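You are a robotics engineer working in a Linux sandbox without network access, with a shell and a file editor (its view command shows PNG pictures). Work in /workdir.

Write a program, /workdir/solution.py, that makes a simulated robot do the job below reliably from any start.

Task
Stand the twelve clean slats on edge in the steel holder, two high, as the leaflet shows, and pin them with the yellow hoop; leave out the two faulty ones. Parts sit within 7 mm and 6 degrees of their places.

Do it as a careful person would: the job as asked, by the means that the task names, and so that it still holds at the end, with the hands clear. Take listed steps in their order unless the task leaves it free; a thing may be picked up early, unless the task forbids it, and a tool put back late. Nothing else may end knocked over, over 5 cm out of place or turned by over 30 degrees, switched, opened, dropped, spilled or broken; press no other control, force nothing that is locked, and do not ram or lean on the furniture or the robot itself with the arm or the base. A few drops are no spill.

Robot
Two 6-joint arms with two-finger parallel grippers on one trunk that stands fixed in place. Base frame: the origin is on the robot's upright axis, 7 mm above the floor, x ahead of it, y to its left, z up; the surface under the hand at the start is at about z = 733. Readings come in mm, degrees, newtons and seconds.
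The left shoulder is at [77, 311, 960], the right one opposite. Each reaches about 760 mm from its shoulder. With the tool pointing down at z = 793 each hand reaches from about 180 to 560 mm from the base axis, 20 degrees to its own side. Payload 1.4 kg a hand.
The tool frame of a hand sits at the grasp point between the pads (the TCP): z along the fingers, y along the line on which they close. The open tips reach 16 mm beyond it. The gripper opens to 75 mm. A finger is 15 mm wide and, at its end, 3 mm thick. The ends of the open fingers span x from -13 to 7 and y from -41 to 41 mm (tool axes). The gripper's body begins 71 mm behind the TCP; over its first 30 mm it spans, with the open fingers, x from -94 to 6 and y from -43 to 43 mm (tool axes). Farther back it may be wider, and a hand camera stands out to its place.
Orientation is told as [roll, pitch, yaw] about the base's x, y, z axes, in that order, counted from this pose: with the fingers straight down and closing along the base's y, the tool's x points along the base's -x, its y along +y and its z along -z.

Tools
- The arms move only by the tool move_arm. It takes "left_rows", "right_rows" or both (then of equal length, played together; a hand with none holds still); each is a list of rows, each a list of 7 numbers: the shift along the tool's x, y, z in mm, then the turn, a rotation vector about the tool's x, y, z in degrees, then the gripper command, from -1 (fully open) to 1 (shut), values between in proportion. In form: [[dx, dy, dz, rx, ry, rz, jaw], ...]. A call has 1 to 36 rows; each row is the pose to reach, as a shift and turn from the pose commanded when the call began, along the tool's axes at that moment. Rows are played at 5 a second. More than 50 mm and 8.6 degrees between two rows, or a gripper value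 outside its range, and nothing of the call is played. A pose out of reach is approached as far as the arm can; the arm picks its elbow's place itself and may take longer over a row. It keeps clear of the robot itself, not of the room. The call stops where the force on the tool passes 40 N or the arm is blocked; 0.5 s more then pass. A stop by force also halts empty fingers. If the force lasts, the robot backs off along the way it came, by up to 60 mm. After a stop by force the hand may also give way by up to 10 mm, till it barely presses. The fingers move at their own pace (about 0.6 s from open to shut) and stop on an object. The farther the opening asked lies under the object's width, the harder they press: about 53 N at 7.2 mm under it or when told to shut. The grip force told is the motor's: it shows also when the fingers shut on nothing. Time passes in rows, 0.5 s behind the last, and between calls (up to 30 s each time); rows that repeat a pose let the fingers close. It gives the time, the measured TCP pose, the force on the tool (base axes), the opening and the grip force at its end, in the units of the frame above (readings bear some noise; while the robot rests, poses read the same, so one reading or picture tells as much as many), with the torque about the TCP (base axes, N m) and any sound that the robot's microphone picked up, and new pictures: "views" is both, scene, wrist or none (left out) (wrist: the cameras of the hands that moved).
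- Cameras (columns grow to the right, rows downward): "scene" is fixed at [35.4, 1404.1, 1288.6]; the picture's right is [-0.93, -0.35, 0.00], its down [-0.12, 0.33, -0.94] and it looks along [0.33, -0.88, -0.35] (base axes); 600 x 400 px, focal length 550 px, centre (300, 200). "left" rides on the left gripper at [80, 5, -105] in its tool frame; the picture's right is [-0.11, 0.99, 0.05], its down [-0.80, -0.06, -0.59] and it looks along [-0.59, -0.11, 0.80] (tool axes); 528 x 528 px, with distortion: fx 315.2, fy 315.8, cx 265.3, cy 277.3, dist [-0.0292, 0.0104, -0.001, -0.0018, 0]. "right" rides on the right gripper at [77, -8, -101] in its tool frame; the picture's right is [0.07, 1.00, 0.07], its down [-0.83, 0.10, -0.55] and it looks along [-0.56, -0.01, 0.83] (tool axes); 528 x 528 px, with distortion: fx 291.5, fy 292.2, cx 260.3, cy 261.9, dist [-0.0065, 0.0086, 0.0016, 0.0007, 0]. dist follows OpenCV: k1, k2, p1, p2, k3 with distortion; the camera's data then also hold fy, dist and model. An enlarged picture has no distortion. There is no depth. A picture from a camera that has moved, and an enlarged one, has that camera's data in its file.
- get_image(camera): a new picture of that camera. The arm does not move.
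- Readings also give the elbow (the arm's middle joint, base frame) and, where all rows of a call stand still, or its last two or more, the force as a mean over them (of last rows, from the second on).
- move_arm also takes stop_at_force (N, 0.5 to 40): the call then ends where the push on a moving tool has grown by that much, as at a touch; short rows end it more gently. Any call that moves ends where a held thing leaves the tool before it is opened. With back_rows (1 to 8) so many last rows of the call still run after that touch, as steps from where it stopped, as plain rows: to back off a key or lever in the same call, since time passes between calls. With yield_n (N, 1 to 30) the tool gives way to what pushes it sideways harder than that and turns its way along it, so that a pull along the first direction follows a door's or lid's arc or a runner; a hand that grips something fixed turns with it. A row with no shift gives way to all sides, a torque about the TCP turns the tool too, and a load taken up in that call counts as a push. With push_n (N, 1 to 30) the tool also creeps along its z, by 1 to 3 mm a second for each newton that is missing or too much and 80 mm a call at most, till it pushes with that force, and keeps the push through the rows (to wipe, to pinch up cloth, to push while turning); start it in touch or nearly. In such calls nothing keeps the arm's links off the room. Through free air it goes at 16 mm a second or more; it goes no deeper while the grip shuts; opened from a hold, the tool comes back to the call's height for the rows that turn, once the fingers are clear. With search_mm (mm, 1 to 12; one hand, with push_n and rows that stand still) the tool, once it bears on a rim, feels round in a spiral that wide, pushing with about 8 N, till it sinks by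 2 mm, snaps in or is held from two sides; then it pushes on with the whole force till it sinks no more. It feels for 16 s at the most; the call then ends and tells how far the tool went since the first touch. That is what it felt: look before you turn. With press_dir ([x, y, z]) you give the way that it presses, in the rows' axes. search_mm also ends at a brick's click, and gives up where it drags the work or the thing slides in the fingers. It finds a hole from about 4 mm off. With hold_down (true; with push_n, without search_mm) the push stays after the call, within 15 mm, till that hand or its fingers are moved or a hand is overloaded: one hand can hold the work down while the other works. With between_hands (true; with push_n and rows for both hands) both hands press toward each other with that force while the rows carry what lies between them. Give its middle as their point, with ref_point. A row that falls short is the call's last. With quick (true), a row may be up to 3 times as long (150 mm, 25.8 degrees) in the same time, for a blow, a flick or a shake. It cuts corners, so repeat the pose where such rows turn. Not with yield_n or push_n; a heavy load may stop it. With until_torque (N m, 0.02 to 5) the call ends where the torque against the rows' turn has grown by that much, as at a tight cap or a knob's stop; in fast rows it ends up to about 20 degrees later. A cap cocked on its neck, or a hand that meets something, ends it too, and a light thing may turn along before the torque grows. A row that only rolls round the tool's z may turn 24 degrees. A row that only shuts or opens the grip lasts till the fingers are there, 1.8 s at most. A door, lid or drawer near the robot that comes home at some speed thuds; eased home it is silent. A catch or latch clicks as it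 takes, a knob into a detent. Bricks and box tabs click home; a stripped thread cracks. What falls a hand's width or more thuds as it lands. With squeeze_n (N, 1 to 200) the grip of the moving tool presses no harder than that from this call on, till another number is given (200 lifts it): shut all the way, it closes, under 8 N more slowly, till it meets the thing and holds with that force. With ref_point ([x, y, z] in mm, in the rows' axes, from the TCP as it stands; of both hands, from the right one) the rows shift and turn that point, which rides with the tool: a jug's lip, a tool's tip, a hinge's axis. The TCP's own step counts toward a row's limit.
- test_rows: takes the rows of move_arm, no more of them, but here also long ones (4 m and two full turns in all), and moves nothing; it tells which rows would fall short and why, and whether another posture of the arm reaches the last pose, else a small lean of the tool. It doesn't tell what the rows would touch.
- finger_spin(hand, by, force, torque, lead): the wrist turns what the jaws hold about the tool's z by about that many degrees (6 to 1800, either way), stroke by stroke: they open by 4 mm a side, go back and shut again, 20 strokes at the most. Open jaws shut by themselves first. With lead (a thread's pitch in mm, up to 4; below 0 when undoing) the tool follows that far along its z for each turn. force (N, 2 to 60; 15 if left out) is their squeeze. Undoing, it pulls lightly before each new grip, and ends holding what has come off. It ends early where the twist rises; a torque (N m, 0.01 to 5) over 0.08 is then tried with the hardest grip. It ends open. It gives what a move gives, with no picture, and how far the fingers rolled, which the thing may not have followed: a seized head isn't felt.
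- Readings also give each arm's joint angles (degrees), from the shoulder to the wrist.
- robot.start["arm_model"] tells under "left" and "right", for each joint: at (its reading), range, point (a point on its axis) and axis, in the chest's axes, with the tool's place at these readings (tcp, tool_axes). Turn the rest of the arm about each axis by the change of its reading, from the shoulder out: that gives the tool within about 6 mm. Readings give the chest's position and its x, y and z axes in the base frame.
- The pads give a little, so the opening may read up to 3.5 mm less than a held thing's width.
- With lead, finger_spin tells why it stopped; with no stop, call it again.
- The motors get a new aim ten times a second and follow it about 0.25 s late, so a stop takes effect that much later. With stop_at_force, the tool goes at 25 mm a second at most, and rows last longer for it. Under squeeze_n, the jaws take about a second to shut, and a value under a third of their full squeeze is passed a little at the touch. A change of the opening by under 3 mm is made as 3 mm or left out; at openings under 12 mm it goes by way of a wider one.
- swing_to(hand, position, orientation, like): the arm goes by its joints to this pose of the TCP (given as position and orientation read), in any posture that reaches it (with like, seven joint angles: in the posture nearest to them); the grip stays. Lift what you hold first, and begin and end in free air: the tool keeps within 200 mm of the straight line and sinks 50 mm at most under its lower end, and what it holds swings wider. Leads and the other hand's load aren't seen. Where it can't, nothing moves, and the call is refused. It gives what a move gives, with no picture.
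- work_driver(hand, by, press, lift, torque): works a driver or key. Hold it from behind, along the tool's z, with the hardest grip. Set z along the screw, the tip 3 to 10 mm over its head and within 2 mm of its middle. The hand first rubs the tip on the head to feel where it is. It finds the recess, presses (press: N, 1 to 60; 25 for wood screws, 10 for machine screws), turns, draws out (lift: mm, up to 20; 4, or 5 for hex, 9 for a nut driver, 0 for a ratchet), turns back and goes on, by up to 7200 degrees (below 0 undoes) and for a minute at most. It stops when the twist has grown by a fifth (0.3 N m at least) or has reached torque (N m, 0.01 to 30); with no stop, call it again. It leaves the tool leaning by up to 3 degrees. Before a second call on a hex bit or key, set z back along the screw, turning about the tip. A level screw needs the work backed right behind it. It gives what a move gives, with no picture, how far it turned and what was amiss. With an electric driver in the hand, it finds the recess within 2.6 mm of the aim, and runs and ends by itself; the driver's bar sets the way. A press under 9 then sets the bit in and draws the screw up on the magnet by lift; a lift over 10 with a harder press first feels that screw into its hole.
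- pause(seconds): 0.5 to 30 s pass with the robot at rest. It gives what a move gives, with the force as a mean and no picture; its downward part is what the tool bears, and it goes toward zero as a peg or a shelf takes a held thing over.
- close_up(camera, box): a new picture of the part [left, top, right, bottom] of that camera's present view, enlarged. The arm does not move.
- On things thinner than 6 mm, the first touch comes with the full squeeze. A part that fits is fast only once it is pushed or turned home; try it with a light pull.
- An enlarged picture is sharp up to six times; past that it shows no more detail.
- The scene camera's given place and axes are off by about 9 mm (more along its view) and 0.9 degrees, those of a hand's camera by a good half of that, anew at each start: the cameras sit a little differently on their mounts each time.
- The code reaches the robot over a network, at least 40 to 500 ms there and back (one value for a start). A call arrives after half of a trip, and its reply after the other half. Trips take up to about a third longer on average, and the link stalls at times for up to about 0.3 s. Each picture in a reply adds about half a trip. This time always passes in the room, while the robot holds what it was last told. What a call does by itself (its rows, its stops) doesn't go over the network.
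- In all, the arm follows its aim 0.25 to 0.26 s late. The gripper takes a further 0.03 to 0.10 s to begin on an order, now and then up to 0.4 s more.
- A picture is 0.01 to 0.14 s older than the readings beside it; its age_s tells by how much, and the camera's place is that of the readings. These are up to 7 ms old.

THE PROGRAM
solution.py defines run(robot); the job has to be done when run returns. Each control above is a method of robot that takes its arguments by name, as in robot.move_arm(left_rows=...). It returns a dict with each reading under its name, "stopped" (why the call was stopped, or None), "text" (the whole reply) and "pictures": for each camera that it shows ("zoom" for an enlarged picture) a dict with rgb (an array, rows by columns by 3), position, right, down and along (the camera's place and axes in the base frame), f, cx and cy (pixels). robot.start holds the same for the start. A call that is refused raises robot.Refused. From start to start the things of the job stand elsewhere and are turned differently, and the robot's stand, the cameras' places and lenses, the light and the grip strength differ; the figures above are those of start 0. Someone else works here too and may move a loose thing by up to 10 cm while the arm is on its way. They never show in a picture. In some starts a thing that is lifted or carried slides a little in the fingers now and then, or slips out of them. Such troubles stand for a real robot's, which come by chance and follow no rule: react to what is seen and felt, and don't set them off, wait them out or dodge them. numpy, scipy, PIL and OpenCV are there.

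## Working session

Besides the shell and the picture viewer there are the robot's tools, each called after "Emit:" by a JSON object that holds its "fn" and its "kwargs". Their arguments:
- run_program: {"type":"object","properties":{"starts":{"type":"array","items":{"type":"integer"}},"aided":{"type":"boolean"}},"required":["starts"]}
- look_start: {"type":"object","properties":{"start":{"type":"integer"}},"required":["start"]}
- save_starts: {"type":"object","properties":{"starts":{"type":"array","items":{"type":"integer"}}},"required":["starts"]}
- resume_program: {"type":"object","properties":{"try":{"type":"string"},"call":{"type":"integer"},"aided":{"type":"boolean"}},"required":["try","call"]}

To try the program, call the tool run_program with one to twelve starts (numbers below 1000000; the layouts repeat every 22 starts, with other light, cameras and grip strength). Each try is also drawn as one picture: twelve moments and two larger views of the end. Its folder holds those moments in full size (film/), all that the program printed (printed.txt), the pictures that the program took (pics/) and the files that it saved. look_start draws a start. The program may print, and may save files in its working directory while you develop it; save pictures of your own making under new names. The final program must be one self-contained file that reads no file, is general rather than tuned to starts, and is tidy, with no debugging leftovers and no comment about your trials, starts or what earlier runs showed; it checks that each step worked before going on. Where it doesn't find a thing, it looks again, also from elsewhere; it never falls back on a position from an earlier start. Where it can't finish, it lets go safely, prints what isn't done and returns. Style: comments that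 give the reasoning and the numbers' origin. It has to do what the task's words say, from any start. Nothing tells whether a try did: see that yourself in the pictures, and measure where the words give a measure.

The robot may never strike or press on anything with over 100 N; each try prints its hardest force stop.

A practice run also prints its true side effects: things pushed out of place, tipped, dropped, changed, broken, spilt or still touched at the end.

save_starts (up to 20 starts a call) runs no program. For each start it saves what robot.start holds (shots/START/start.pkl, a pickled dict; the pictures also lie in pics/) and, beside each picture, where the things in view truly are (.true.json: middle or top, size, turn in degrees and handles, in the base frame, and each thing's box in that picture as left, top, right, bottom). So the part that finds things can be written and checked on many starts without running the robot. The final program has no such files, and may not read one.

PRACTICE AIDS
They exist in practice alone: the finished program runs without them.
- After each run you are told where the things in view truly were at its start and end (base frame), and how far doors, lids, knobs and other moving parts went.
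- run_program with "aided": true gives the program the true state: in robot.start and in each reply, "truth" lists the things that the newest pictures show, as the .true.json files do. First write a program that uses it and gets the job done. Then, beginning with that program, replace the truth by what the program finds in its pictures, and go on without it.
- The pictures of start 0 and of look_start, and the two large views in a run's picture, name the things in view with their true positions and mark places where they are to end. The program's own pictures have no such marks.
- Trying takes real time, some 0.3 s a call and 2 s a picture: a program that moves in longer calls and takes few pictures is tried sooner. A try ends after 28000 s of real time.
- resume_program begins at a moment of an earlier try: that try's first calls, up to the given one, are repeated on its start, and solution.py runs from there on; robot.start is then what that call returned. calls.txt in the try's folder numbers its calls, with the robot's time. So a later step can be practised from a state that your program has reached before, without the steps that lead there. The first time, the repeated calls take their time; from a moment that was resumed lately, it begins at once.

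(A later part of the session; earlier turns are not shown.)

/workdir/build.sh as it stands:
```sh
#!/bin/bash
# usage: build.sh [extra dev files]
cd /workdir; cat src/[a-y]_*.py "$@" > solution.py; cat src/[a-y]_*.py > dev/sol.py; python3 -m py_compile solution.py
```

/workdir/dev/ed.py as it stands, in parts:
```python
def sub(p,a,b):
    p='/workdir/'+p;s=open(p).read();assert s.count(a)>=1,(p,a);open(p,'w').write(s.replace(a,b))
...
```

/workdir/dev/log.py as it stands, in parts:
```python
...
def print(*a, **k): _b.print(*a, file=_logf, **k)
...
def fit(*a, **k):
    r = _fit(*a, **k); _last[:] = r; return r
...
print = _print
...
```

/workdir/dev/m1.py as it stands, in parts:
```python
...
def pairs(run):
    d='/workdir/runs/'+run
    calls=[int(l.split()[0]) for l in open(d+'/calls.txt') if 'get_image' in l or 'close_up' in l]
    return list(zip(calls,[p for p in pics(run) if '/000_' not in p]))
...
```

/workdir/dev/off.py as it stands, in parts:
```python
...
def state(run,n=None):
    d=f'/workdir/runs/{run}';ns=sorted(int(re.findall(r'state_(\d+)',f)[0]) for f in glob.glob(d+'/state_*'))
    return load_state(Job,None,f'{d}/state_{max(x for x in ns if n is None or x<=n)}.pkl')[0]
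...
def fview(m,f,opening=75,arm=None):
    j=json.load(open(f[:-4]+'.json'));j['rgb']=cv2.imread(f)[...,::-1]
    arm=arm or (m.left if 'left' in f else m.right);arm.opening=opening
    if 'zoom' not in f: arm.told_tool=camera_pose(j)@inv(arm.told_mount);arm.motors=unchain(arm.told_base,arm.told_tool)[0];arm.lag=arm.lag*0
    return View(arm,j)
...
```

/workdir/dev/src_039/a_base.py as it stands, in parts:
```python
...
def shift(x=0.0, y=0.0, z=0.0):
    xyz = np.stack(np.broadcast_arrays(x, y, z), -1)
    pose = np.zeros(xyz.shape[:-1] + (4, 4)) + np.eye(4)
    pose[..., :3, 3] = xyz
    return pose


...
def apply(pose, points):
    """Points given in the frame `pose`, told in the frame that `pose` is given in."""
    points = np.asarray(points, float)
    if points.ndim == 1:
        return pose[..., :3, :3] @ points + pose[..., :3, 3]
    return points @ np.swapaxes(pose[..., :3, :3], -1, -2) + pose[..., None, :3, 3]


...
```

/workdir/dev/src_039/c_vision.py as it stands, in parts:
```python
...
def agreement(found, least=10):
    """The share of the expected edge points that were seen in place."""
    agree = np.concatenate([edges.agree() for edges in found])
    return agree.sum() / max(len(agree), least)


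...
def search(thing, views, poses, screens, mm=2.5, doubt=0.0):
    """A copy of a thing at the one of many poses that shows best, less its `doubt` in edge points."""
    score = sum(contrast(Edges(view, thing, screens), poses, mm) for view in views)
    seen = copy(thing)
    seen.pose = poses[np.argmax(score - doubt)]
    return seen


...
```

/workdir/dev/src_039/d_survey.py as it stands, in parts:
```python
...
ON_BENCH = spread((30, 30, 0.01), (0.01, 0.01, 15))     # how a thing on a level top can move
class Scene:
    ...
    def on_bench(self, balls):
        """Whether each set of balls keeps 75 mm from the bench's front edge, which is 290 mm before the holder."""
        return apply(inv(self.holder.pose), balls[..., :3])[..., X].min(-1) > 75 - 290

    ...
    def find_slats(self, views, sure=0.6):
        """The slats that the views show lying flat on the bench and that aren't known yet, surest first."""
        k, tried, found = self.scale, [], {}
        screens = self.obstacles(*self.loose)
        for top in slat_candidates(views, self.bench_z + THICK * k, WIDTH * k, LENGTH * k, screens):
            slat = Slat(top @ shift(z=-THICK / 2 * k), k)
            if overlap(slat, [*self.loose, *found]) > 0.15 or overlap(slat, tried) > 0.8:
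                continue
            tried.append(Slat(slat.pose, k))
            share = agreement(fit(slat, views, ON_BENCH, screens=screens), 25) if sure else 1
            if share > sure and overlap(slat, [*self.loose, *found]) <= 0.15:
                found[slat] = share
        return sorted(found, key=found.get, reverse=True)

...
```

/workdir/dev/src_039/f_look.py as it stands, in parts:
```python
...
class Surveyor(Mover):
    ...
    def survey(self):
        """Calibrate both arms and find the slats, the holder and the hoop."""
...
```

```bash
cd /workdir && python3 - <<'EOF'
import sys; sys.path.insert(0,'dev')
from ed import *
p='src/d_survey.py'
sub(p,'''            share = agreement(fit(slat, views, ON_BENCH, screens=screens), 25) if sure else 1
''','''            share = 1
            if sure:
                fit(slat, views, ON_BENCH, (8, 5, 3), screens)
                along = np.arange(-90, 91, 2)       # stained ends are no lighter than the bench, only browner
                slat = search(slat, views, slat.pose @ shift(along), screens, doubt=abs(along) / 100)
                share = agreement(fit(slat, views, ON_BENCH, (3, 2), screens), 25)
''')
sub(p,'''        """Whether each set of balls keeps 75 mm from the bench's front edge, which is 290 mm before the holder."""
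        return apply(inv(self.holder.pose), balls[..., :3])[..., X].min(-1) > 75 - 290''','''        """Whether each set of balls is safely on the bench, whose front edge is 200 to 300 mm before the holder."""
        return apply(inv(self.holder.pose), balls[..., :3])[..., X].min(-1) > -215''')
EOF
./build.sh dev/hook.py dev/log.py; cat dev/fk.sh; head -30 dev/fake.py; ls -t dev/*.py | head -20 | tr '\n' ' '; sed -n 128,260p src/d_survey.py
```

```text
#!/bin/bash
cd /workdir; cat src/[a-y]_*.py > dev/sol.py; cd dev; export OMP_NUM_THREADS=1 OPENBLAS_NUM_THREADS=1; (python3 fake.py $1 $(seq 0 10) > /tmp/f1 & python3 fake.py $1 $(seq 11 21) > /tmp/f2; wait); grep -hv '^miss' /tmp/f1 /tmp/f2
# offline planning check with perfect motion and perception
import re,sys,pickle,time
exec(open('/workdir/dev/sol.py').read()+open('/workdir/dev/hook.py').read())
from lay import layout
class Fake(Job):
    minclear=99;moves=0
    def follow(s,paths,mm=36,force=None,touching=False):
        for arm,p in paths.items():
            if mm>30:
                c=s.clearance(arm,p);s.minclear=min(s.minclear,c.min())
                if c.min()<5:s.out.append(f'!{c[0]:.0f}/{c.min():.0f}/{c[-1]:.0f}')
            q=p[-1];arm.motors=q-arm.errors[0]-arm.sag(q);arm.told_tool=chain(arm.told_base,arm.motors)[-1];s.moves+=1
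            if not arm.held:arm.opening=37.5*(1-arm.jaw)
    def grip(s,arm,o):s.set_jaw(arm,o);arm.opening=o
    def shut_on(s,arm,w):s.set_jaw(arm,0);arm.opening=w*s.scene.scale
    def look(s,arm,around=None):
        v=View(arm,s.robot.start['pictures'][arm.name],arm.told_mount);v.clear[:]=0;return v
    def measure_held(s,arm,views):arm.held.pose=arm.tool@arm.in_hand;return True
    def sight(s,arm,slat):return np.eye(4)
    def measure_hoop(s,eye):Job.measure_hoop(s,eye);return True
    def inspect(s,i):
        sl=s.scene.stack[i];s.view_from(s.right,apply(sl.pose,SLAT_POINTS),(-.2,-1,1),270,s.scene.fixtures());return to_step(inv(s.slot(i))@sl.pose@inv(ON_EDGE))
    def push(s,i,*a):Job.push(s,i,*a);s.scene.stack[i].pose=s.slot(i)@ON_EDGE;s.out.append('push')
    def find_again(s,arm,slat):s.view_from(arm,apply(slat.pose,SLAT_POINTS*1.3),(-.3,0,1),300)
    def rake(s,arm,slat,st):s.out.append(f'R{arm.name[0]}{st.steps}');Job.rake(s,arm,slat,st)
    def pick(s,arm,slat,w):s.out.append(f'[{arm.name[0]}{w.along:.0f}s{w.spare:.0f}');Job.pick(s,arm,slat,w)
    def lay_down(s,arm,t,p):s.out.append(f'lay{norm(p[:3,3]-arm.held.middle):.0f}]');Job.lay_down(s,arm,t,p)
    def place(s,arm,w):s.out.append(f'{w.along:.0f}]');Job.place(s,arm,w)
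def make(n,seed=0):
    rng=np.random.default_rng(n+seed*100)
dev/sol.py dev/m1.py dev/resume_do.py dev/k9.py dev/k8.py dev/unused.py dev/k6.py dev/k7.py dev/k5.py dev/k4.py dev/log.py dev/t_fault.py dev/k3.py dev/k2.py dev/stats.py dev/k1.py dev/g1.py dev/g4.py dev/good_025_dev.py dev/g3.py             pixels, zoom = view.project(points[index])
            seen = view.sees(pixels) & (zoom > 0.4) & ~hidden(view.eye, points[index], self.obstacles())
            columns, rows = np.clip(pixels, 0, np.subtract(view.size, 1)).round().astype(int).T
            votes = votes + seen * (ndimage.distance_transform_edt(mask == 0)[rows, columns] < 1 + 3 * zoom)
            voters = voters + seen
        solid = np.zeros(len(points), bool)
        solid[index] = votes > 0.7 * (voters + 1)
        # Parts up to 17 cells apart are one lump: the black sleeve cuts the hoop in two.
        labels = ndimage.label(ndimage.maximum_filter(solid.reshape(*map(len, axes)), 17))[0].ravel() * solid
        sizes = np.bincount(labels[solid], minlength=1)
        return [points[labels == label] for label in np.argsort(-sizes)[:3] if sizes[label] > 40]

    def find_fallen_hoop(self, views):
        """A yellow lump gives the hoop's middle and its plane; the turn in that is tried out against its edges."""
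        screens = self.obstacles()
        for lump in self.yellow_lumps(views):
            axes = np.linalg.svd(lump - lump.mean(0), full_matrices=False)[2].T
            frame = shift(*axes @ np.percentile(lump @ axes, (2, 98), axis=0).mean(0))
            frame[:3, :3] = axes * np.linalg.det(axes)
            near, trials = [view for view in views if view.sees(view.project(lump)[0]).mean() > 0.6], {}
            for pose in frame @ turn(Z, np.arange(0, 360, 6) * DEG) @ turn(X, 90 * DEG) @ shift(z=75 * self.scale):
                hoop, poses = Hoop(pose, self.scale), shift(*grid(*[np.arange(-16, 17, 4)] * 3)) @ pose
                score = sum(contrast(Edges(view, hoop, screens), poses, 3) for view in near) + np.zeros(len(poses))
                hoop.pose, trials[hoop] = poses[np.argmax(score)], score.max()
            shares = {hoop: agreement(fit(hoop, near or views, spread(10, 8), (12, 8, 5, 3, 2), screens), 100)
                      for hoop in sorted(trials, key=trials.get)[-4:]}
            if max(shares.values()) > 0.5:
                return max(shares, key=shares.get)
        return None

    def align(self, view, degrees):
        """Turn a new view, by up to `degrees`, so that the known slats fall on those in it."""
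        angles = np.linspace(-degrees, degrees, 15) * DEG
        nudges = np.stack(grid([0], [0], [0], angles, angles, angles[[3, 7, 11]]), -1)
        back = view.pose @ inv(view.pose @ to_pose(nudges))
        score = sum(contrast(Edges(view, slat), back @ slat.pose, 5) for slat in self.loose)
        view.nudge = nudges[np.argmax(score * (1 - 0.1 * (norm(nudges, axis=1) / angles[-1]) ** 2))]
        view.locate()
        for reach in (12, 8, 5, 3):
            found = [Edges(view, slat).find(reach) for slat in self.loose]
            for _ in range(3):
                points, misfit, gradient = map(np.concatenate, zip(*[edges.misfit() for edges in found]))
                weight = np.concatenate([edges.found for edges in found]) / (1 + (5 * misfit / reach) ** 2)
                rows, prior = -step_gradient(view.pose, points, gradient), spread(2 * degrees, degrees / 2) ** -2
                view.nudge = view.nudge - np.linalg.solve(np.diag(prior) + rows.T @ (rows * weight[:, None]),
                                                          prior * view.nudge + rows.T @ (weight * misfit))
                view.locate()

    def register(self, view, screens):
        """Move a view so that it shows the holder's holes where they are known to be."""
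        seen = copy(self.holder)
        if agreement(fit(seen, [view], spread((2, 2, 1), (0.01, 0.01, 0.5)), (5, 3, 2), screens)) > 0.5:
            view.nudge = to_step(inv(view.pose) @ self.holder.pose @ inv(seen.pose) @ view.pose)
            view.locate()

    def adjust(self, arms, views, reaches):
        """Fit all unknowns to all edges at once: both arms' errors, the bench's height, the scale,
        each thing's place and each view's nudge. The links' lengths give the unit of length."""
        things = self.loose + ([self.holder] if self.holder else [])
        sizes = np.r_[ERROR_SIZES, ERROR_SIZES, 15, 0.06, np.tile([100, 100, 1], len(things)),
                      np.tile(NUDGE_SIZE, len(views))]
        first_thing, first_view = 38, 38 + 3 * len(things)
        for reach in reaches:
            found = [(v, t, Edges(view, thing, [] if thing is self.holder else self.fixtures()).find(reach))
                     for v, view in enumerate(views) for t, thing in enumerate(things)]
            found = [(v, t, edges) for v, t, edges in found if edges.found.sum() > 0.4 * max(len(edges.found), 10)]
            for _ in range(2):
                now = np.r_[arms[0].errors.ravel(), arms[1].errors.ravel(), self.bench_z - 740, self.scale - 1,
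                            np.zeros(3 * len(things)), np.concatenate([view.nudge for view in views])]
                weights, pull = np.diag(sizes ** -2), now / sizes ** 2
                for v, t, edges in found:
                    view, thing = edges.view, edges.thing
                    points, misfit, gradient = edges.misfit()
                    by_camera = -step_gradient(view.pose, points, gradient)
                    rows = np.c_[-step_gradient(np.eye(4), points, gradient) @ joint_steps(view.frames, 0).T,
                                 -step_gradient(view.arm.base, points, gradient), by_camera, gradient[:, Z],
                                 ((points - [*thing.middle[:2], self.bench_z]) * gradient).sum(1) / self.scale,
                                 step_gradient(thing.pose, points, gradient)[:, [0, 1, 5]], by_camera]
                    index = np.r_[18 * arms.index(view.arm) + np.arange(18), 36, 37,
                                  first_thing + 3 * t + np.arange(3), first_view + 6 * v + np.arange(6)]
                    weight = edges.found / 0.5 ** 2 / (1 + (5 * misfit / reach) ** 2)
                    weights[np.ix_(index, index)] += rows.T @ (rows * weight[:, None])
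                    pull[index] += rows.T @ (weight * misfit)
                change = -np.linalg.solve(weights, pull)
                for arm, part in zip(arms, change[:36].reshape(2, 3, 6)):
                    arm.errors = arm.errors + part
                self.bench_z += change[36]
                self.scale += change[37]
                for thing, (x, y, angle) in zip(things, change[first_thing:first_view].reshape(-1, 3)):
                    thing.pose, thing.scale = thing.pose @ shift(x, y) @ turn(Z, angle), self.scale
                    thing.pose[Z, 3] = self.bench_z + (0 if thing is self.holder else THICK / 2 * self.scale)
                for view, part in zip(views, change[first_view:].reshape(-1, 6)):
                    view.nudge = view.nudge + part
                    view.locate()

    def find_hoop(self, views):
        """Try the upright hoop everywhere in the middle of the bench against the yellow in the views."""
        x, y, angle = grid(np.arange(280, 640, 8), np.arange(-250, 450, 8), np.arange(-30, 31, 10) * DEG)
        poses = shift(x, y, self.bench_z + PARKED_Z * self.scale) @ turn(Z, angle)
        points = apply(poses, Hoop.spine[Hoop.spine[:, 0, Z] > -110, 0][::3] * self.scale)
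        score = 0.0
        for view in views:
            yellow = np.float32(is_yellow(view.rgb))
            pixels = view.project(points)[0]
            score = score + (view.sample(pixels, cv2.GaussianBlur(yellow, (0, 0), 5)) * view.sees(pixels)).sum(1)
        hoop = Hoop(poses[np.argmax(score)], self.scale)
        if agreement(fit(hoop, views, ON_BENCH, screens=placed(hoop.pose, [BLOCK_BOX], self.scale)), 40) > 0.35:
            self.hoop, self.block = hoop, placed(hoop.pose, [BLOCK_BOX], self.scale)

    def find_holder(self, views):
        """Look on the bearers' level for two dark spots in grey, as far apart as the hoop's legs."""
        plan = Plan(views, self.bench_z + BEARER_Z * self.scale, 1.5, (220, -350), (720, 350))
        total, count = 0.0, 0.0
        for rgb, seen in plan.layers:
            grey = cv2.GaussianBlur(rgb.mean(-1), (0, 0), 1.3)
            round_it = cv2.morphologyEx(grey, cv2.MORPH_CLOSE, np.ones((1, 15)))
            round_it = np.minimum(round_it, cv2.morphologyEx(grey, cv2.MORPH_CLOSE, np.ones((15, 1))))
            near = cv2.blur(rgb, (11, 11))
            seen = ndimage.binary_erosion(seen, iterations=5)
            total = total + seen * (near[..., 0] < 1.25 * near[..., 2]) * (round_it - grey) / (round_it + 10)
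            count = count + seen
        score = np.float32(total / (count + 1))
        rows, columns = np.nonzero((score > 0.08) & (score == cv2.dilate(score, np.ones((9, 9)))))
        spots = [(score[r, c], plan.low + plan.cell * np.array([c, r])) for r, c in zip(rows, columns)]
        pairs = [(min(a, b), *(near + far) / 2, np.arctan2(*(far - near)[::-1]))
                 for a, near in spots for b, far in spots
                 if abs(norm(far - near) - 2 * LEG_X * self.scale) < 6 and unit(far - near)[X] > 0.7]
        for _, x, y, angle in sorted(pairs, reverse=True)[:3]:
            holder = Holder(shift(x, y, self.bench_z) @ turn(Z, angle), self.scale)
            if agreement(fit(holder, views, ON_BENCH, (4, 3, 2)), 40) > 0.5:
                self.holder = holder
                return
```

```bash
cd /workdir && export OMP_NUM_THREADS=1 OPENBLAS_NUM_THREADS=1 && cat > dev/m2.py <<'EOF'
from m1 import *
class Replay(Job):
    def park(s,arm): pass
    def take_views(s,arm,poses):
        out=[]
        while s.files and arm.name in s.files[0] and len(out)<len(poses): out.append(fview(s,s.files.pop(0)))
        return out
    def look_again(s): print('look again')
for d in sorted(glob.glob('/workdir/runs/03[19]_*')+glob.glob('/workdir/runs/027_*'))[int(sys.argv[1])::2]:
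    run=d.split('/')[-1];P=pairs(run)
    n0=min(int(re.findall(r'state_(\d+)',f)[0]) for f in glob.glob(d+'/state_*'))
    m=state(run,n0);old=m.scene;m.__class__=Replay;m.files=[p for n,p in P if n<=n0];t=time.time()
    try: m.survey()
    except Trouble as e: print(run,'TROUBLE',e);continue
    sc=m.scene
    print(run,len(sc.loose),round(max(min(norm(a.middle-b.middle) for b in old.loose) for a in sc.loose),1),round(norm(sc.holder.middle-old.holder.middle),1),round(sc.scale-old.scale,4),np.round(sorted(s.flaw*100 for s in sc.loose)[-3:]),round(time.time()-t))
EOF
(python3 dev/m2.py 0 > /tmp/m0.txt 2>&1 &  python3 dev/m2.py 1 > /tmp/m1.txt 2>&1; wait); cat /tmp/m0.txt /tmp/m1.txt | cut -c1-150
```

```text
027_start100 14 2.0 0.8 -0.0021 [ 0. 14. 41.] 18
027_start102 14 2.0 1.3 -0.0025 [ 0. 17. 48.] 19
027_start104 14 1.8 0.8 -0.002 [ 0. 15. 48.] 17
027_start107 14 2.0 0.9 -0.0023 [ 0. 16. 44.] 18
027_start96 14 2.3 0.8 -0.002 [ 0. 15. 43.] 17
027_start98 14 1.7 0.6 -0.0013 [ 0. 16. 45.] 17
031_start1122 14 0.8 0.4 -0.0002 [ 0. 16. 47.] 19
031_start1124 14 1.0 0.9 -0.0007 [ 0. 15. 51.] 17
031_start1126 14 1.0 3.4 -0.0008 [ 0. 15. 48.] 17
031_start1128 14 1.4 1.5 -0.0011 [ 0. 15. 43.] 17
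031_start1136 14 0.6 1.6 0.0005 [ 0. 15. 50.] 18
031_start1142 14 1.2 0.5 -0.0011 [ 0. 16. 44.] 16
039_start1130 14 1.0 2.5 -0.0008 [ 0. 14. 45.] 17
039_start1132 14 0.6 1.6 0.0004 [ 0. 16. 46.] 17
039_start1134 14 0.9 0.5 -0.0004 [ 0. 15. 45.] 17
039_start1137 14 0.7 1.9 -0.0001 [ 0. 15. 47.] 17
039_start1139 14 0.9 0.7 -0.0004 [ 0. 15. 45.] 16
039_start2200 14 0.9 0.7 -0.0006 [ 0. 15. 44.] 17
027_start101 14 2.4 1.1 -0.0027 [ 0. 16. 45.] 20
027_start103 14 2.0 1.3 -0.0025 [ 0. 15. 45.] 19
027_start105 14 1.8 0.8 -0.0019 [ 0. 16. 44.] 19
027_start108 14 2.4 1.0 -0.0028 [ 0. 15. 39.] 18
027_start97 14 2.1 0.7 -0.0022 [ 0. 15. 46.] 17
027_start99 14 1.9 0.6 -0.002 [ 0. 14. 44.] 17
031_start1123 14 0.7 0.7 -0.0005 [ 0. 12. 45.] 17
031_start1125 14 0.8 1.0 -0.0 [ 0. 15. 49.] 19
031_start1127 14 0.6 0.8 0.001 [ 0. 15. 43.] 19
031_start1129 14 0.9 0.6 -0.0008 [ 0. 16. 48.] 18
031_start1140 14 0.8 1.2 -0.0006 [ 0. 15. 45.] 18
031_start1143 14 0.5 3.3 0.0001 [ 0. 15. 46.] 18
039_start1131 14 0.9 0.7 -0.0001 [ 0. 14. 45.] 18
039_start1133 14 0.6 0.6 0.0011 [ 0. 15. 38.] 18
039_start1135 14 1.0 0.6 -0.0007 [ 0. 14. 45.] 17
039_start1138 14 0.8 1.2 -0.0003 [ 0. 15. 45.] 17
039_start1141 14 0.7 0.3 -0.0008 [ 0. 16. 45.] 16
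039_start2205 14 0.9 2.6 -0.0002 [ 0. 15. 42.] 17
```

```bash
cd /workdir && rm -rf runs/02[0-6]_* runs/028_* runs/029_* runs/030_* && ./build.sh && awk 'length>120' solution.py | wc -l; grep -n -E "open\(|pickle|imwrite|truth|print\(|import " solution.py; wc -l solution.py; md5sum solution.py
```

```text
0
15:from contextlib import suppress
16:from copy import copy
18:import cv2
19:import numpy as np
20:from numpy.linalg import inv, norm
21:from scipy import ndimage
22:from scipy.spatial.transform import Rotation
2104:                print("Mishap:", mishap)
2133:    print("Not done: " + "; ".join(job.undone()) if job.undone() else "Done: twelve slats stand in the holder, pinned.")
2133 solution.py
b38a1047684d0cc67b4be9c580245433  solution.py
```

Emit:
{"fn": "run_program", "kwargs": {"starts": [440001,550002,660003,770004,880006,990007,110014,220018,330020,440021,731905,918273]}}

```text
start 440001: the program ran to its end; ended at 975 s after 503 calls; force stops 0; side effects: none; picture: runs/040_start440001/film.png
truly, at the start (base frame, mm): clean slat middle [450.0, 266.0, 745.0], turned 6.0 degrees; clean slat middle [386.0, 355.0, 745.0], turned 6.0 degrees; clean slat middle [379.0, 503.0, 745.0], turned 2.0 degrees; clean slat middle [414.0, 595.0, 745.0], turned 12.0 degrees; clean slat middle [449.0, 711.0, 745.0], turned 174.0 degrees; clean slat middle [481.0, -85.0, 745.0], turned 3.0 degrees; clean slat middle [448.0, -157.0, 745.0], turned 7.0 degrees; clean slat middle [501.0, -244.0, 745.0], turned 5.0 degrees; clean slat middle [478.0, -387.0, 745.0], turned 5.0 degrees; clean slat middle [464.0, -501.0, 745.0], turned 3.0 degrees; clean slat middle [683.0, 524.0, 745.0], turned -70.0 degrees; clean slat middle [696.0, -185.0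, 745.0], turned -92.0 degrees; yellow keeper hoop middle [444.0, 200.0, 822.0], turned -86.0 degrees; blue-grey slat middle [425.0, 424.0, 745.0], turned 5.0 degrees; knot-ridden slat middle [491.0, -310.0, 745.0], turned 3.0 degrees
truly, at the end (base frame, mm): clean slat middle [453.0, 63.0, 789.0], turned 4.0 degrees; clean slat middle [454.0, 44.0, 789.0], turned 4.0 degrees; clean slat middle [455.0, 25.0, 789.0], turned 4.0 degrees; clean slat middle [453.0, 63.0, 834.0], turned 4.0 degrees; clean slat middle [454.0, 44.0, 834.0], turned -176.0 degrees; clean slat middle [449.0, 121.0, 789.0], turned 4.0 degrees; clean slat middle [450.0, 101.0, 789.0], turned 4.0 degrees; clean slat middle [449.0, 120.0, 834.0], turned 4.0 degrees; clean slat middle [450.0, 101.0, 834.0], turned 4.0 degrees; clean slat middle [455.0, 25.0, 834.0], turned -176.0 degrees; clean slat middle [452.0, 82.0, 834.0], turned 4.0 degrees; yellow keeper hoop middle [457.0, 9.0, 823.0], turned -86.0 degrees; blue-grey slat middle [423.0, 422.0, 745.0], turned 4.0 degrees; knot-ridden slat middle [491.0, -309.0, 745.0], turned 2.0 degrees
Done: twelve slats stand in the holder, pinned.

start 550002: the program ran to its end; ended at 1012 s after 480 calls; force stops 0; side effects: none; picture: runs/040_start550002/film.png
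truly, at the start (base frame, mm): clean slat middle [386.0, 219.0, 740.0], turned 14.0 degrees; clean slat middle [351.0, 314.0, 740.0], turned 14.0 degrees; clean slat middle [315.0, 472.0, 740.0], turned 5.0 degrees; clean slat middle [430.0, 569.0, 740.0], turned 8.0 degrees; clean slat middle [249.0, 665.0, 740.0], turned 2.0 degrees; clean slat middle [468.0, -98.0, 740.0], turned 10.0 degrees; clean slat middle [470.0, -175.0, 740.0], turned 6.0 degrees; clean slat middle [490.0, -263.0, 740.0], turned 15.0 degrees; clean slat middle [504.0, -419.0, 740.0], turned 7.0 degrees; clean slat middle [745.0, -455.0, 740.0], turned -156.0 degrees; clean slat middle [615.0, 193.0, 740.0], turned 95.0 degrees; clean slat middle [711.0, -160.0, 740.0], turned -81.0 degrees; yellow keeper hoop middle [383.0, 163.0, 819.0], turned -77.0 degrees; blue-grey slat middle [330.0, 381.0, 740.0], turned 14.0 degrees; knot-ridden slat middle [509.0, -334.0, 740.0], turned 12.0 degrees
truly, at the end (base frame, mm): clean slat middle [421.0, -10.0, 784.0], turned 13.0 degrees; clean slat middle [413.0, 29.0, 831.0], turned 13.0 degrees; clean slat middle [417.0, 10.0, 831.0], turned 13.0 degrees; clean slat middle [422.0, -9.0, 831.0], turned 13.0 degrees; clean slat middle [400.0, 87.0, 784.0], turned 13.0 degrees; clean slat middle [400.0, 86.0, 831.0], turned 13.0 degrees; clean slat middle [404.0, 67.0, 831.0], turned -167.0 degrees; clean slat middle [409.0, 48.0, 831.0], turned -167.0 degrees; yellow keeper hoop middle [425.0, -25.0, 820.0], turned -77.0 degrees; blue-grey slat middle [330.0, 381.0, 740.0], turned 14.0 degrees; knot-ridden slat middle [504.0, -336.0, 740.0], turned 12.0 degrees
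Done: twelve slats stand in the holder, pinned.

start 660003: the program ran to its end; ended at 1186 s after 611 calls; force stops 1, the hardest at 40 N; side effects: none; picture: runs/040_start660003/film.png
truly, at the start (base frame, mm): clean slat middle [482.0, 185.0, 752.0], turned 0.0 degrees; clean slat middle [474.0, 264.0, 752.0], turned -1.0 degrees; clean slat middle [514.0, 415.0, 752.0], turned 5.0 degrees; clean slat middle [501.0, 492.0, 752.0], turned 0.0 degrees; clean slat middle [494.0, 612.0, 752.0], turned 162.0 degrees; clean slat middle [500.0, -164.0, 752.0], turned -5.0 degrees; clean slat middle [502.0, -240.0, 752.0], turned -2.0 degrees; clean slat middle [490.0, -330.0, 752.0], turned 1.0 degrees; clean slat middle [560.0, -489.0, 752.0], turned -1.0 degrees; clean slat middle [470.0, -613.0, 752.0], turned -177.0 degrees; clean slat middle [725.0, 334.0, 752.0], turned -91.0 degrees; clean slat middle [706.0, -87.0, 752.0], turned 96.0 degrees; yellow keeper hoop middle [496.0, 116.0, 830.0], turned -89.0 degrees; blue-grey slat middle [489.0, 340.0, 752.0], turned 2.0 degrees; knot-ridden slat middle [516.0, -405.0, 752.0], turned 4.0 degrees
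truly, at the end (base frame, mm): clean slat middle [498.0, -41.0, 796.0], turned 1.0 degrees; clean slat middle [498.0, -60.0, 796.0], turned 1.0 degrees; clean slat middle [498.0, -21.0, 841.0], turned 1.0 degrees; clean slat middle [498.0, -40.0, 841.0], turned 1.0 degrees; clean slat middle [496.0, 37.0, 796.0], turned 1.0 degrees; clean slat middle [497.0, 37.0, 841.0], turned 1.0 degrees; clean slat middle [497.0, 18.0, 841.0], turned -179.0 degrees; clean slat middle [498.0, -60.0, 841.0], turned 1.0 degrees; clean slat middle [497.0, -2.0, 841.0], turned -179.0 degrees; yellow keeper hoop middle [499.0, -75.0, 831.0], turned -89.0 degrees; blue-grey slat middle [487.0, 338.0, 752.0], turned 2.0 degrees; knot-ridden slat middle [515.0, -406.0, 752.0], turned 4.0 degrees
Mishap: a move ended early: stopped in row 11 (right hand): the force on the tool passed its limit at 40 N (the readings are from after the stop); the commanded pose is now the measured one
Done: twelve slats stand in the holder, pinned.

start 770004: the program ran to its end; ended at 1124 s after 561 calls; force stops 0; side effects: none; picture: runs/040_start770004/film.png
truly, at the start (base frame, mm): clean slat middle [498.0, 213.0, 754.0], turned -2.0 degrees; clean slat middle [478.0, 289.0, 754.0], turned 0.0 degrees; clean slat middle [486.0, 437.0, 754.0], turned 0.0 degrees; clean slat middle [508.0, 534.0, 754.0], turned 9.0 degrees; clean slat middle [531.0, 642.0, 754.0], turned -175.0 degrees; clean slat middle [484.0, -161.0, 754.0], turned 3.0 degrees; clean slat middle [485.0, -227.0, 754.0], turned 2.0 degrees; clean slat middle [507.0, -295.0, 754.0], turned 4.0 degrees; clean slat middle [467.0, -455.0, 754.0], turned -8.0 degrees; clean slat middle [509.0, -572.0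, 754.0], turned 14.0 degrees; clean slat middle [743.0, 358.0, 754.0], turned -90.0 degrees; clean slat middle [706.0, -233.0, 754.0], turned -86.0 degrees; yellow keeper hoop middle [485.0, 138.0, 832.0], turned -90.0 degrees; knot-ridden slat middle [496.0, -373.0, 754.0], turned -1.0 degrees; blue-grey slat middle [483.0, 363.0, 754.0], turned 1.0 degrees
truly, at the end (base frame, mm): clean slat middle [484.0, -38.0, 798.0], turned 0.0 degrees; clean slat middle [484.0, 2.0, 844.0], turned 0.0 degrees; clean slat middle [484.0, -18.0, 844.0], turned 180.0 degrees; clean slat middle [485.0, 60.0, 798.0], turned 0.0 degrees; clean slat middle [484.0, 60.0, 844.0], turned 0.0 degrees; clean slat middle [485.0, 41.0, 844.0], turned 0.0 degrees; clean slat middle [484.0, -37.0, 844.0], turned 0.0 degrees; clean slat middle [484.0, 21.0, 844.0], turned 0.0 degrees; yellow keeper hoop middle [484.0, -54.0, 833.0], turned -90.0 degrees; blue-grey slat middle [483.0, 364.0, 754.0], turned 1.0 degrees; knot-ridden slat middle [499.0, -373.0, 754.0], turned -1.0 degrees
Done: twelve slats stand in the holder, pinned.

start 880006: the program ran to its end; ended at 1152 s after 550 calls; force stops 0; side effects: none; picture: runs/040_start880006/film.png
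truly, at the start (base frame, mm): clean slat middle [434.0, 364.0, 746.0], turned 8.0 degrees; clean slat middle [398.0, 449.0, 746.0], turned 13.0 degrees; clean slat middle [391.0, 608.0, 746.0], turned 17.0 degrees; clean slat middle [387.0, 694.0, 746.0], turned 18.0 degrees; clean slat middle [369.0, 762.0, 746.0], turned 16.0 degrees; clean slat middle [466.0, 26.0, 746.0], turned 14.0 degrees; clean slat middle [477.0, -59.0, 746.0], turned 9.0 degrees; clean slat middle [471.0, -133.0, 746.0], turned 5.0 degrees; clean slat middle [540.0, -285.0, 746.0], turned 13.0 degrees; clean slat middle [699.0, -371.0, 746.0], turned 11.0 degrees; clean slat middle [648.0, 576.0, 746.0], turned -78.0 degrees; clean slat middle [765.0, -118.0, 746.0], turned -62.0 degrees; yellow keeper hoop middle [455.0, 306.0, 823.0], turned -82.0 degrees; knot-ridden slat middle [539.0, -199.0, 746.0], turned 7.0 degrees; blue-grey slat middle [420.0, 528.0, 746.0], turned 9.0 degrees
truly, at the end (base frame, mm): clean slat middle [477.0, 152.0, 789.0], turned 8.0 degrees; clean slat middle [474.0, 171.0, 789.0], turned 8.0 degrees; clean slat middle [479.0, 132.0, 789.0], turned 8.0 degrees; clean slat middle [474.0, 171.0, 835.0], turned 8.0 degrees; clean slat middle [476.0, 152.0, 835.0], turned 8.0 degrees; clean slat middle [466.0, 228.0, 789.0], turned 8.0 degrees; clean slat middle [469.0, 209.0, 789.0], turned 8.0 degrees; clean slat middle [471.0, 190.0, 789.0], turned 8.0 degrees; clean slat middle [465.0, 228.0, 835.0], turned 8.0 degrees; clean slat middle [468.0, 209.0, 835.0], turned 8.0 degrees; clean slat middle [479.0, 132.0, 835.0], turned 8.0 degrees; clean slat middle [471.0, 190.0, 835.0], turned -172.0 degrees; yellow keeper hoop middle [481.0, 117.0, 824.0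], turned -82.0 degrees; blue-grey slat middle [422.0, 528.0, 746.0], turned 9.0 degrees; knot-ridden slat middle [538.0, -198.0, 746.0], turned 7.0 degrees
Done: twelve slats stand in the holder, pinned.

start 990007: the program ran to its end; ended at 970 s after 481 calls; force stops 0; side effects: none; picture: runs/040_start990007/film.png
truly, at the start (base frame, mm): clean slat middle [452.0, 99.0, 750.0], turned 3.0 degrees; clean slat middle [479.0, 198.0, 750.0], turned 2.0 degrees; clean slat middle [463.0, 343.0, 750.0], turned 3.0 degrees; clean slat middle [506.0, 435.0, 750.0], turned -8.0 degrees; clean slat middle [517.0, 517.0, 750.0], turned -178.0 degrees; clean slat middle [450.0, -221.0, 750.0], turned 3.0 degrees; clean slat middle [451.0, -318.0, 750.0], turned -10.0 degrees; clean slat middle [442.0, -400.0, 750.0], turned -4.0 degrees; clean slat middle [548.0, -704.0, 750.0], turned -21.0 degrees; clean slat middle [499.0, -546.0, 750.0], turned 178.0 degrees; clean slat middle [672.0, 89.0, 750.0], turned -90.0 degrees; clean slat middle [681.0, -380.0, 750.0], turned -95.0 degrees; yellow keeper hoop middle [467.0, 45.0, 821.0], turned -93.0 degrees; knot-ridden slat middle [448.0, -469.0, 750.0], turned -3.0 degrees; blue-grey slat middle [475.0, 274.0, 750.0], turned 5.0 degrees
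truly, at the end (base frame, mm): clean slat middle [462.0, -93.0, 790.0], turned -3.0 degrees; clean slat middle [460.0, -111.0, 790.0], turned -3.0 degrees; clean slat middle [460.0, -128.0, 790.0], turned -3.0 degrees; clean slat middle [462.0, -92.0, 832.0], turned -3.0 degrees; clean slat middle [461.0, -109.0, 832.0], turned 177.0 degrees; clean slat middle [465.0, -39.0, 790.0], turned -3.0 degrees; clean slat middle [464.0, -56.0, 832.0], turned -3.0 degrees; clean slat middle [464.0, -38.0, 832.0], turned 177.0 degrees; clean slat middle [460.0, -127.0, 832.0], turned -3.0 degrees; clean slat middle [463.0, -74.0, 832.0], turned 177.0 degrees; yellow keeper hoop middle [459.0, -142.0, 822.0], turned -93.0 degrees; knot-ridden slat middle [448.0, -469.0, 750.0], turned -3.0 degrees; blue-grey slat middle [475.0, 274.0, 750.0], turned 5.0 degrees
Done: twelve slats stand in the holder, pinned.

start 110014: the program ran to its end; ended at 966 s after 465 calls; force stops 0; side effects: none; picture: runs/040_start110014/film.png
truly, at the start (base frame, mm): clean slat middle [466.0, 117.0, 748.0], turned -12.0 degrees; clean slat middle [470.0, 202.0, 748.0], turned -11.0 degrees; clean slat middle [490.0, 350.0, 748.0], turned -10.0 degrees; clean slat middle [569.0, 426.0, 748.0], turned -10.0 degrees; clean slat middle [518.0, 571.0, 748.0], turned -5.0 degrees; clean slat middle [376.0, -212.0, 748.0], turned -16.0 degrees; clean slat middle [373.0, -292.0, 748.0], turned -14.0 degrees; clean slat middle [334.0, -376.0, 748.0], turned -13.0 degrees; clean slat middle [277.0, -547.0, 748.0], turned 4.0 degrees; clean slat middle [323.0, -684.0, 748.0], turned -13.0 degrees; clean slat middle [694.0, 147.0, 748.0], turned -109.0 degrees; clean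 slat middle [569.0, -428.0, 748.0], turned -85.0 degrees; yellow keeper hoop middle [449.0, 49.0, 823.0], turned -103.0 degrees; blue-grey slat middle [494.0, 269.0, 748.0], turned -12.0 degrees; knot-ridden slat middle [351.0, -454.0, 748.0], turned -13.0 degrees
truly, at the end (base frame, mm): clean slat middle [412.0, -121.0, 790.0], turned -13.0 degrees; clean slat middle [420.0, -85.0, 834.0], turned -13.0 degrees; clean slat middle [416.0, -103.0, 834.0], turned -13.0 degrees; clean slat middle [428.0, -48.0, 834.0], turned -13.0 degrees; clean slat middle [424.0, -67.0, 834.0], turned -13.0 degrees; clean slat middle [412.0, -121.0, 834.0], turned -13.0 degrees; clean slat middle [432.0, -30.0, 834.0], turned 167.0 degrees; yellow keeper hoop middle [409.0, -137.0, 824.0], turned -102.0 degrees; knot-ridden slat middle [351.0, -454.0, 748.0], turned -13.0 degrees; blue-grey slat middle [491.0, 270.0, 748.0], turned -12.0 degrees
Done: twelve slats stand in the holder, pinned.

start 220018: the program ran to its end; ended at 1101 s after 526 calls; force stops 0; side effects: none; picture: runs/040_start220018/film.png
truly, at the start (base frame, mm): clean slat middle [526.0, 198.0, 754.0], turned -6.0 degrees; clean slat middle [551.0, 267.0, 754.0], turned -4.0 degrees; clean slat middle [533.0, 436.0, 754.0], turned -13.0 degrees; clean slat middle [555.0, 511.0, 754.0], turned -10.0 degrees; clean slat middle [585.0, 622.0, 754.0], turned -5.0 degrees; clean slat middle [464.0, -162.0, 754.0], turned 179.0 degrees; clean slat middle [493.0, -240.0, 754.0], turned 3.0 degrees; clean slat middle [466.0, -313.0, 754.0], turned -1.0 degrees; clean slat middle [440.0, -456.0, 754.0], turned -1.0 degrees; clean slat middle [426.0, -578.0, 754.0], turned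 5.0 degrees; clean slat middle [758.0, 329.0, 754.0], turned -83.0 degrees; clean slat middle [715.0, -315.0, 754.0], turned -103.0 degrees; yellow keeper hoop middle [507.0, 126.0, 831.0], turned -94.0 degrees; knot-ridden slat middle [486.0, -385.0, 754.0], turned -5.0 degrees; blue-grey slat middle [518.0, 351.0, 754.0], turned -3.0 degrees
truly, at the end (base frame, mm): clean slat middle [498.0, -10.0, 797.0], turned -4.0 degrees; clean slat middle [496.0, -29.0, 797.0], turned -4.0 degrees; clean slat middle [495.0, -49.0, 797.0], turned -4.0 degrees; clean slat middle [498.0, -10.0, 842.0], turned -4.0 degrees; clean slat middle [497.0, -29.0, 842.0], turned -4.0 degrees; clean slat middle [502.0, 47.0, 797.0], turned 176.0 degrees; clean slat middle [500.0, 28.0, 797.0], turned -4.0 degrees; clean slat middle [499.0, 9.0, 797.0], turned -4.0 degrees; clean slat middle [502.0, 47.0, 842.0], turned -4.0 degrees; clean slat middle [500.0, 28.0, 842.0], turned -4.0 degrees; clean slat middle [495.0, -48.0, 842.0], turned -4.0 degrees; clean slat middle [499.0, 9.0, 842.0], turned 176.0 degrees; yellow keeper hoop middle [494.0, -64.0, 832.0], turned -94.0 degrees; knot-ridden slat middle [485.0, -384.0, 754.0], turned -4.0 degrees; blue-grey slat middle [510.0, 352.0, 754.0], turned -3.0 degrees
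Done: twelve slats stand in the holder, pinned.

start 330020: the program ran to its end; ended at 961 s after 493 calls; force stops 0; side effects: none; picture: runs/040_start330020/film.png
truly, at the start (base frame, mm): clean slat middle [478.0, 331.0, 754.0], turned -4.0 degrees; clean slat middle [441.0, 424.0, 754.0], turned 4.0 degrees; clean slat middle [344.0, 580.0, 754.0], turned 5.0 degrees; clean slat middle [400.0, 673.0, 754.0], turned -4.0 degrees; clean slat middle [410.0, 787.0, 754.0], turned 164.0 degrees; clean slat middle [441.0, 31.0, 754.0], turned -1.0 degrees; clean slat middle [528.0, -49.0, 754.0], turned 2.0 degrees; clean slat middle [423.0, -135.0, 754.0], turned -7.0 degrees; clean slat middle [432.0, -342.0, 754.0], turned -7.0 degrees; clean slat middle [417.0, -425.0, 754.0], turned 0.0 degrees; clean slat middle [678.0, 596.0, 754.0], turned -55.0 degrees; clean slat middle [771.0, -272.0, 754.0], turned 85.0 degrees; yellow keeper hoop middle [414.0, 278.0, 827.0], turned -87.0 degrees; knot-ridden slat middle [459.0, -225.0, 754.0], turned -3.0 degrees; blue-grey slat middle [396.0, 507.0, 754.0], turned 4.0 degrees
truly, at the end (base frame, mm): clean slat middle [425.0, 124.0, 795.0], turned 4.0 degrees; clean slat middle [424.0, 142.0, 795.0], turned 4.0 degrees; clean slat middle [426.0, 106.0, 795.0], turned 4.0 degrees; clean slat middle [424.0, 143.0, 838.0], turned 3.0 degrees; clean slat middle [425.0, 125.0, 838.0], turned 3.0 degrees; clean slat middle [420.0, 197.0, 795.0], turned 3.0 degrees; clean slat middle [422.0, 179.0, 795.0], turned 3.0 degrees; clean slat middle [423.0, 160.0, 795.0], turned 4.0 degrees; clean slat middle [420.0, 197.0, 838.0], turned 3.0 degrees; clean slat middle [422.0, 179.0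, 838.0], turned 3.0 degrees; clean slat middle [426.0, 107.0, 838.0], turned 3.0 degrees; clean slat middle [423.0, 161.0, 838.0], turned -177.0 degrees; yellow keeper hoop middle [427.0, 92.0, 828.0], turned -87.0 degrees; blue-grey slat middle [395.0, 506.0, 754.0], turned 3.0 degrees; knot-ridden slat middle [459.0, -225.0, 754.0], turned -3.0 degrees
Done: twelve slats stand in the holder, pinned.

start 440021: the program ran to its end; ended at 960 s after 529 calls; force stops 0; side effects: none; picture: runs/040_start440021/film.png
truly, at the start (base frame, mm): clean slat middle [439.0, 171.0, 753.0], turned -7.0 degrees; clean slat middle [432.0, 247.0, 753.0], turned -2.0 degrees; clean slat middle [424.0, 406.0, 753.0], turned 5.0 degrees; clean slat middle [450.0, 521.0, 753.0], turned -7.0 degrees; clean slat middle [476.0, 627.0, 753.0], turned 10.0 degrees; clean slat middle [453.0, -170.0, 753.0], turned -13.0 degrees; clean slat middle [417.0, -259.0, 753.0], turned -1.0 degrees; clean slat middle [414.0, -330.0, 753.0], turned 0.0 degrees; clean slat middle [431.0, -510.0, 753.0], turned -17.0 degrees; clean slat middle [400.0, -604.0, 753.0], turned 166.0 degrees; clean slat middle [657.0, 221.0, 753.0], turned -91.0 degrees; clean slat middle [639.0, -357.0, 753.0], turned -95.0 degrees; yellow keeper hoop middle [436.0, 105.0, 831.0], turned -92.0 degrees; blue-grey slat middle [444.0, 329.0, 753.0], turned 1.0 degrees; knot-ridden slat middle [433.0, -407.0, 753.0], turned -3.0 degrees
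truly, at the end (base frame, mm): clean slat middle [430.0, -71.0, 797.0], turned -2.0 degrees; clean slat middle [431.0, -32.0, 843.0], turned -2.0 degrees; clean slat middle [431.0, -51.0, 843.0], turned -2.0 degrees; clean slat middle [433.0, 27.0, 797.0], turned -2.0 degrees; clean slat middle [433.0, 27.0, 843.0], turned -2.0 degrees; clean slat middle [433.0, 7.0, 843.0], turned 178.0 degrees; clean slat middle [430.0, -71.0, 843.0], turned -2.0 degrees; clean slat middle [432.0, -12.0, 843.0], turned 178.0 degrees; yellow keeper hoop middle [430.0, -87.0, 833.0], turned -92.0 degrees; knot-ridden slat middle [431.0, -408.0, 753.0], turned -3.0 degrees; blue-grey slat middle [444.0, 328.0, 753.0], turned 1.0 degrees
Done: twelve slats stand in the holder, pinned.

start 731905: the program ran to its end; ended at 1165 s after 514 calls; force stops 0; side effects: none; picture: runs/040_start731905/film.png
truly, at the start (base frame, mm): clean slat middle [431.0, 240.0, 751.0], turned 5.0 degrees; clean slat middle [391.0, 326.0, 751.0], turned 15.0 degrees; clean slat middle [416.0, 484.0, 751.0], turned 12.0 degrees; clean slat middle [338.0, 566.0, 751.0], turned 4.0 degrees; clean slat middle [433.0, 685.0, 751.0], turned 16.0 degrees; clean slat middle [465.0, -77.0, 751.0], turned 3.0 degrees; clean slat middle [441.0, -161.0, 751.0], turned 12.0 degrees; clean slat middle [531.0, -239.0, 751.0], turned 5.0 degrees; clean slat middle [501.0, -439.0, 751.0], turned -8.0 degrees; clean slat middle [627.0, -526.0, 751.0], turned -175.0 degrees; clean slat middle [630.0, 396.0, 751.0], turned -86.0 degrees; clean slat middle [715.0, -198.0, 751.0], turned -68.0 degrees; yellow keeper hoop middle [432.0, 191.0, 823.0], turned -81.0 degrees; blue-grey slat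 middle [399.0, 414.0, 751.0], turned 11.0 degrees; knot-ridden slat middle [518.0, -314.0, 751.0], turned 3.0 degrees
truly, at the end (base frame, mm): clean slat middle [459.0, 21.0, 791.0], turned 9.0 degrees; clean slat middle [454.0, 57.0, 834.0], turned 9.0 degrees; clean slat middle [457.0, 39.0, 834.0], turned 9.0 degrees; clean slat middle [445.0, 110.0, 791.0], turned 9.0 degrees; clean slat middle [446.0, 110.0, 834.0], turned 9.0 degrees; clean slat middle [449.0, 92.0, 834.0], turned -171.0 degrees; clean slat middle [459.0, 21.0, 834.0], turned 9.0 degrees; clean slat middle [451.0, 74.0, 834.0], turned 9.0 degrees; yellow keeper hoop middle [462.0, 6.0, 824.0], turned -81.0 degrees; blue-grey slat middle [399.0, 414.0, 751.0], turned 11.0 degrees; knot-ridden slat middle [518.0, -314.0, 751.0], turned 3.0 degrees
Done: twelve slats stand in the holder, pinned.

start 918273: the program ran to its end; ended at 1136 s after 612 calls; force stops 0; side effects: none; picture: runs/040_start918273/film.png
truly, at the start (base frame, mm): clean slat middle [462.0, 223.0, 748.0], turned 7.0 degrees; clean slat middle [487.0, 297.0, 748.0], turned 7.0 degrees; clean slat middle [469.0, 449.0, 748.0], turned 0.0 degrees; clean slat middle [462.0, 533.0, 748.0], turned -4.0 degrees; clean slat middle [567.0, 629.0, 748.0], turned -7.0 degrees; clean slat middle [466.0, -135.0, 748.0], turned 6.0 degrees; clean slat middle [505.0, -202.0, 748.0], turned 5.0 degrees; clean slat middle [500.0, -290.0, 748.0], turned 3.0 degrees; clean slat middle [511.0, -439.0, 748.0], turned 5.0 degrees; clean slat middle [512.0, -543.0, 748.0], turned 4.0 degrees; clean slat middle [709.0, 235.0, 748.0], turned -99.0 degrees; clean slat middle [722.0, -208.0, 748.0], turned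 -83.0 degrees; yellow keeper hoop middle [477.0, 148.0, 831.0], turned -86.0 degrees; blue-grey slat middle [459.0, 372.0, 748.0], turned 4.0 degrees; knot-ridden slat middle [522.0, -362.0, 748.0], turned 3.0 degrees
truly, at the end (base frame, mm): clean slat middle [484.0, 11.0, 795.0], turned 4.0 degrees; clean slat middle [486.0, -30.0, 795.0], turned 4.0 degrees; clean slat middle [484.0, 11.0, 843.0], turned 4.0 degrees; clean slat middle [485.0, -10.0, 843.0], turned 4.0 degrees; clean slat middle [480.0, 72.0, 795.0], turned 4.0 degrees; clean slat middle [482.0, 31.0, 795.0], turned 4.0 degrees; clean slat middle [480.0, 72.0, 843.0], turned 4.0 degrees; clean slat middle [481.0, 52.0, 843.0], turned 4.0 degrees; clean slat middle [486.0, -30.0, 843.0], turned -176.0 degrees; clean slat middle [482.0, 31.0, 843.0], turned 4.0 degrees; yellow keeper hoop middle [487.0, -47.0, 832.0], turned -87.0 degrees; blue-grey slat middle [457.0, 370.0, 748.0], turned 5.0 degrees; knot-ridden slat middle [525.0, -362.0, 748.0], turned 3.0 degrees
Done: twelve slats stand in the holder, pinned.
```

```bash
cd /workdir && mkdir -p dev/src_040 && cp src/*.py dev/src_040/ && cp solution.py dev/final_040.py && d=runs/040_start660003; ls $d $d/film | tr '\n' ' '; echo; grep -n -v -E "s (move_arm|get_image|close_up)$" $d/calls.txt | head; cat $d/printed.txt | cut -c1-200
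```

```text
runs/040_start660003: calls.txt film film.png pics printed.txt solution.py  runs/040_start660003/film: 00_0s.png 01_42s.png 02_86s.png 03_126s.png 04_199s.png 05_289s.png 06_366s.png 07_502s.png 08_696s.png 09_870s.png 10_1017s.png 11_1186s.png 
1:1 0.8 s swing_to
3:3 3.1 s swing_to
324:324 607.2 s swing_to
326:326 609.7 s swing_to
Mishap: a move ended early: stopped in row 11 (right hand): the force on the tool passed its limit at 40 N (the readings are from after the stop); the commanded pose is now the measured one
Done: twelve slats stand in the holder, pinned.
```

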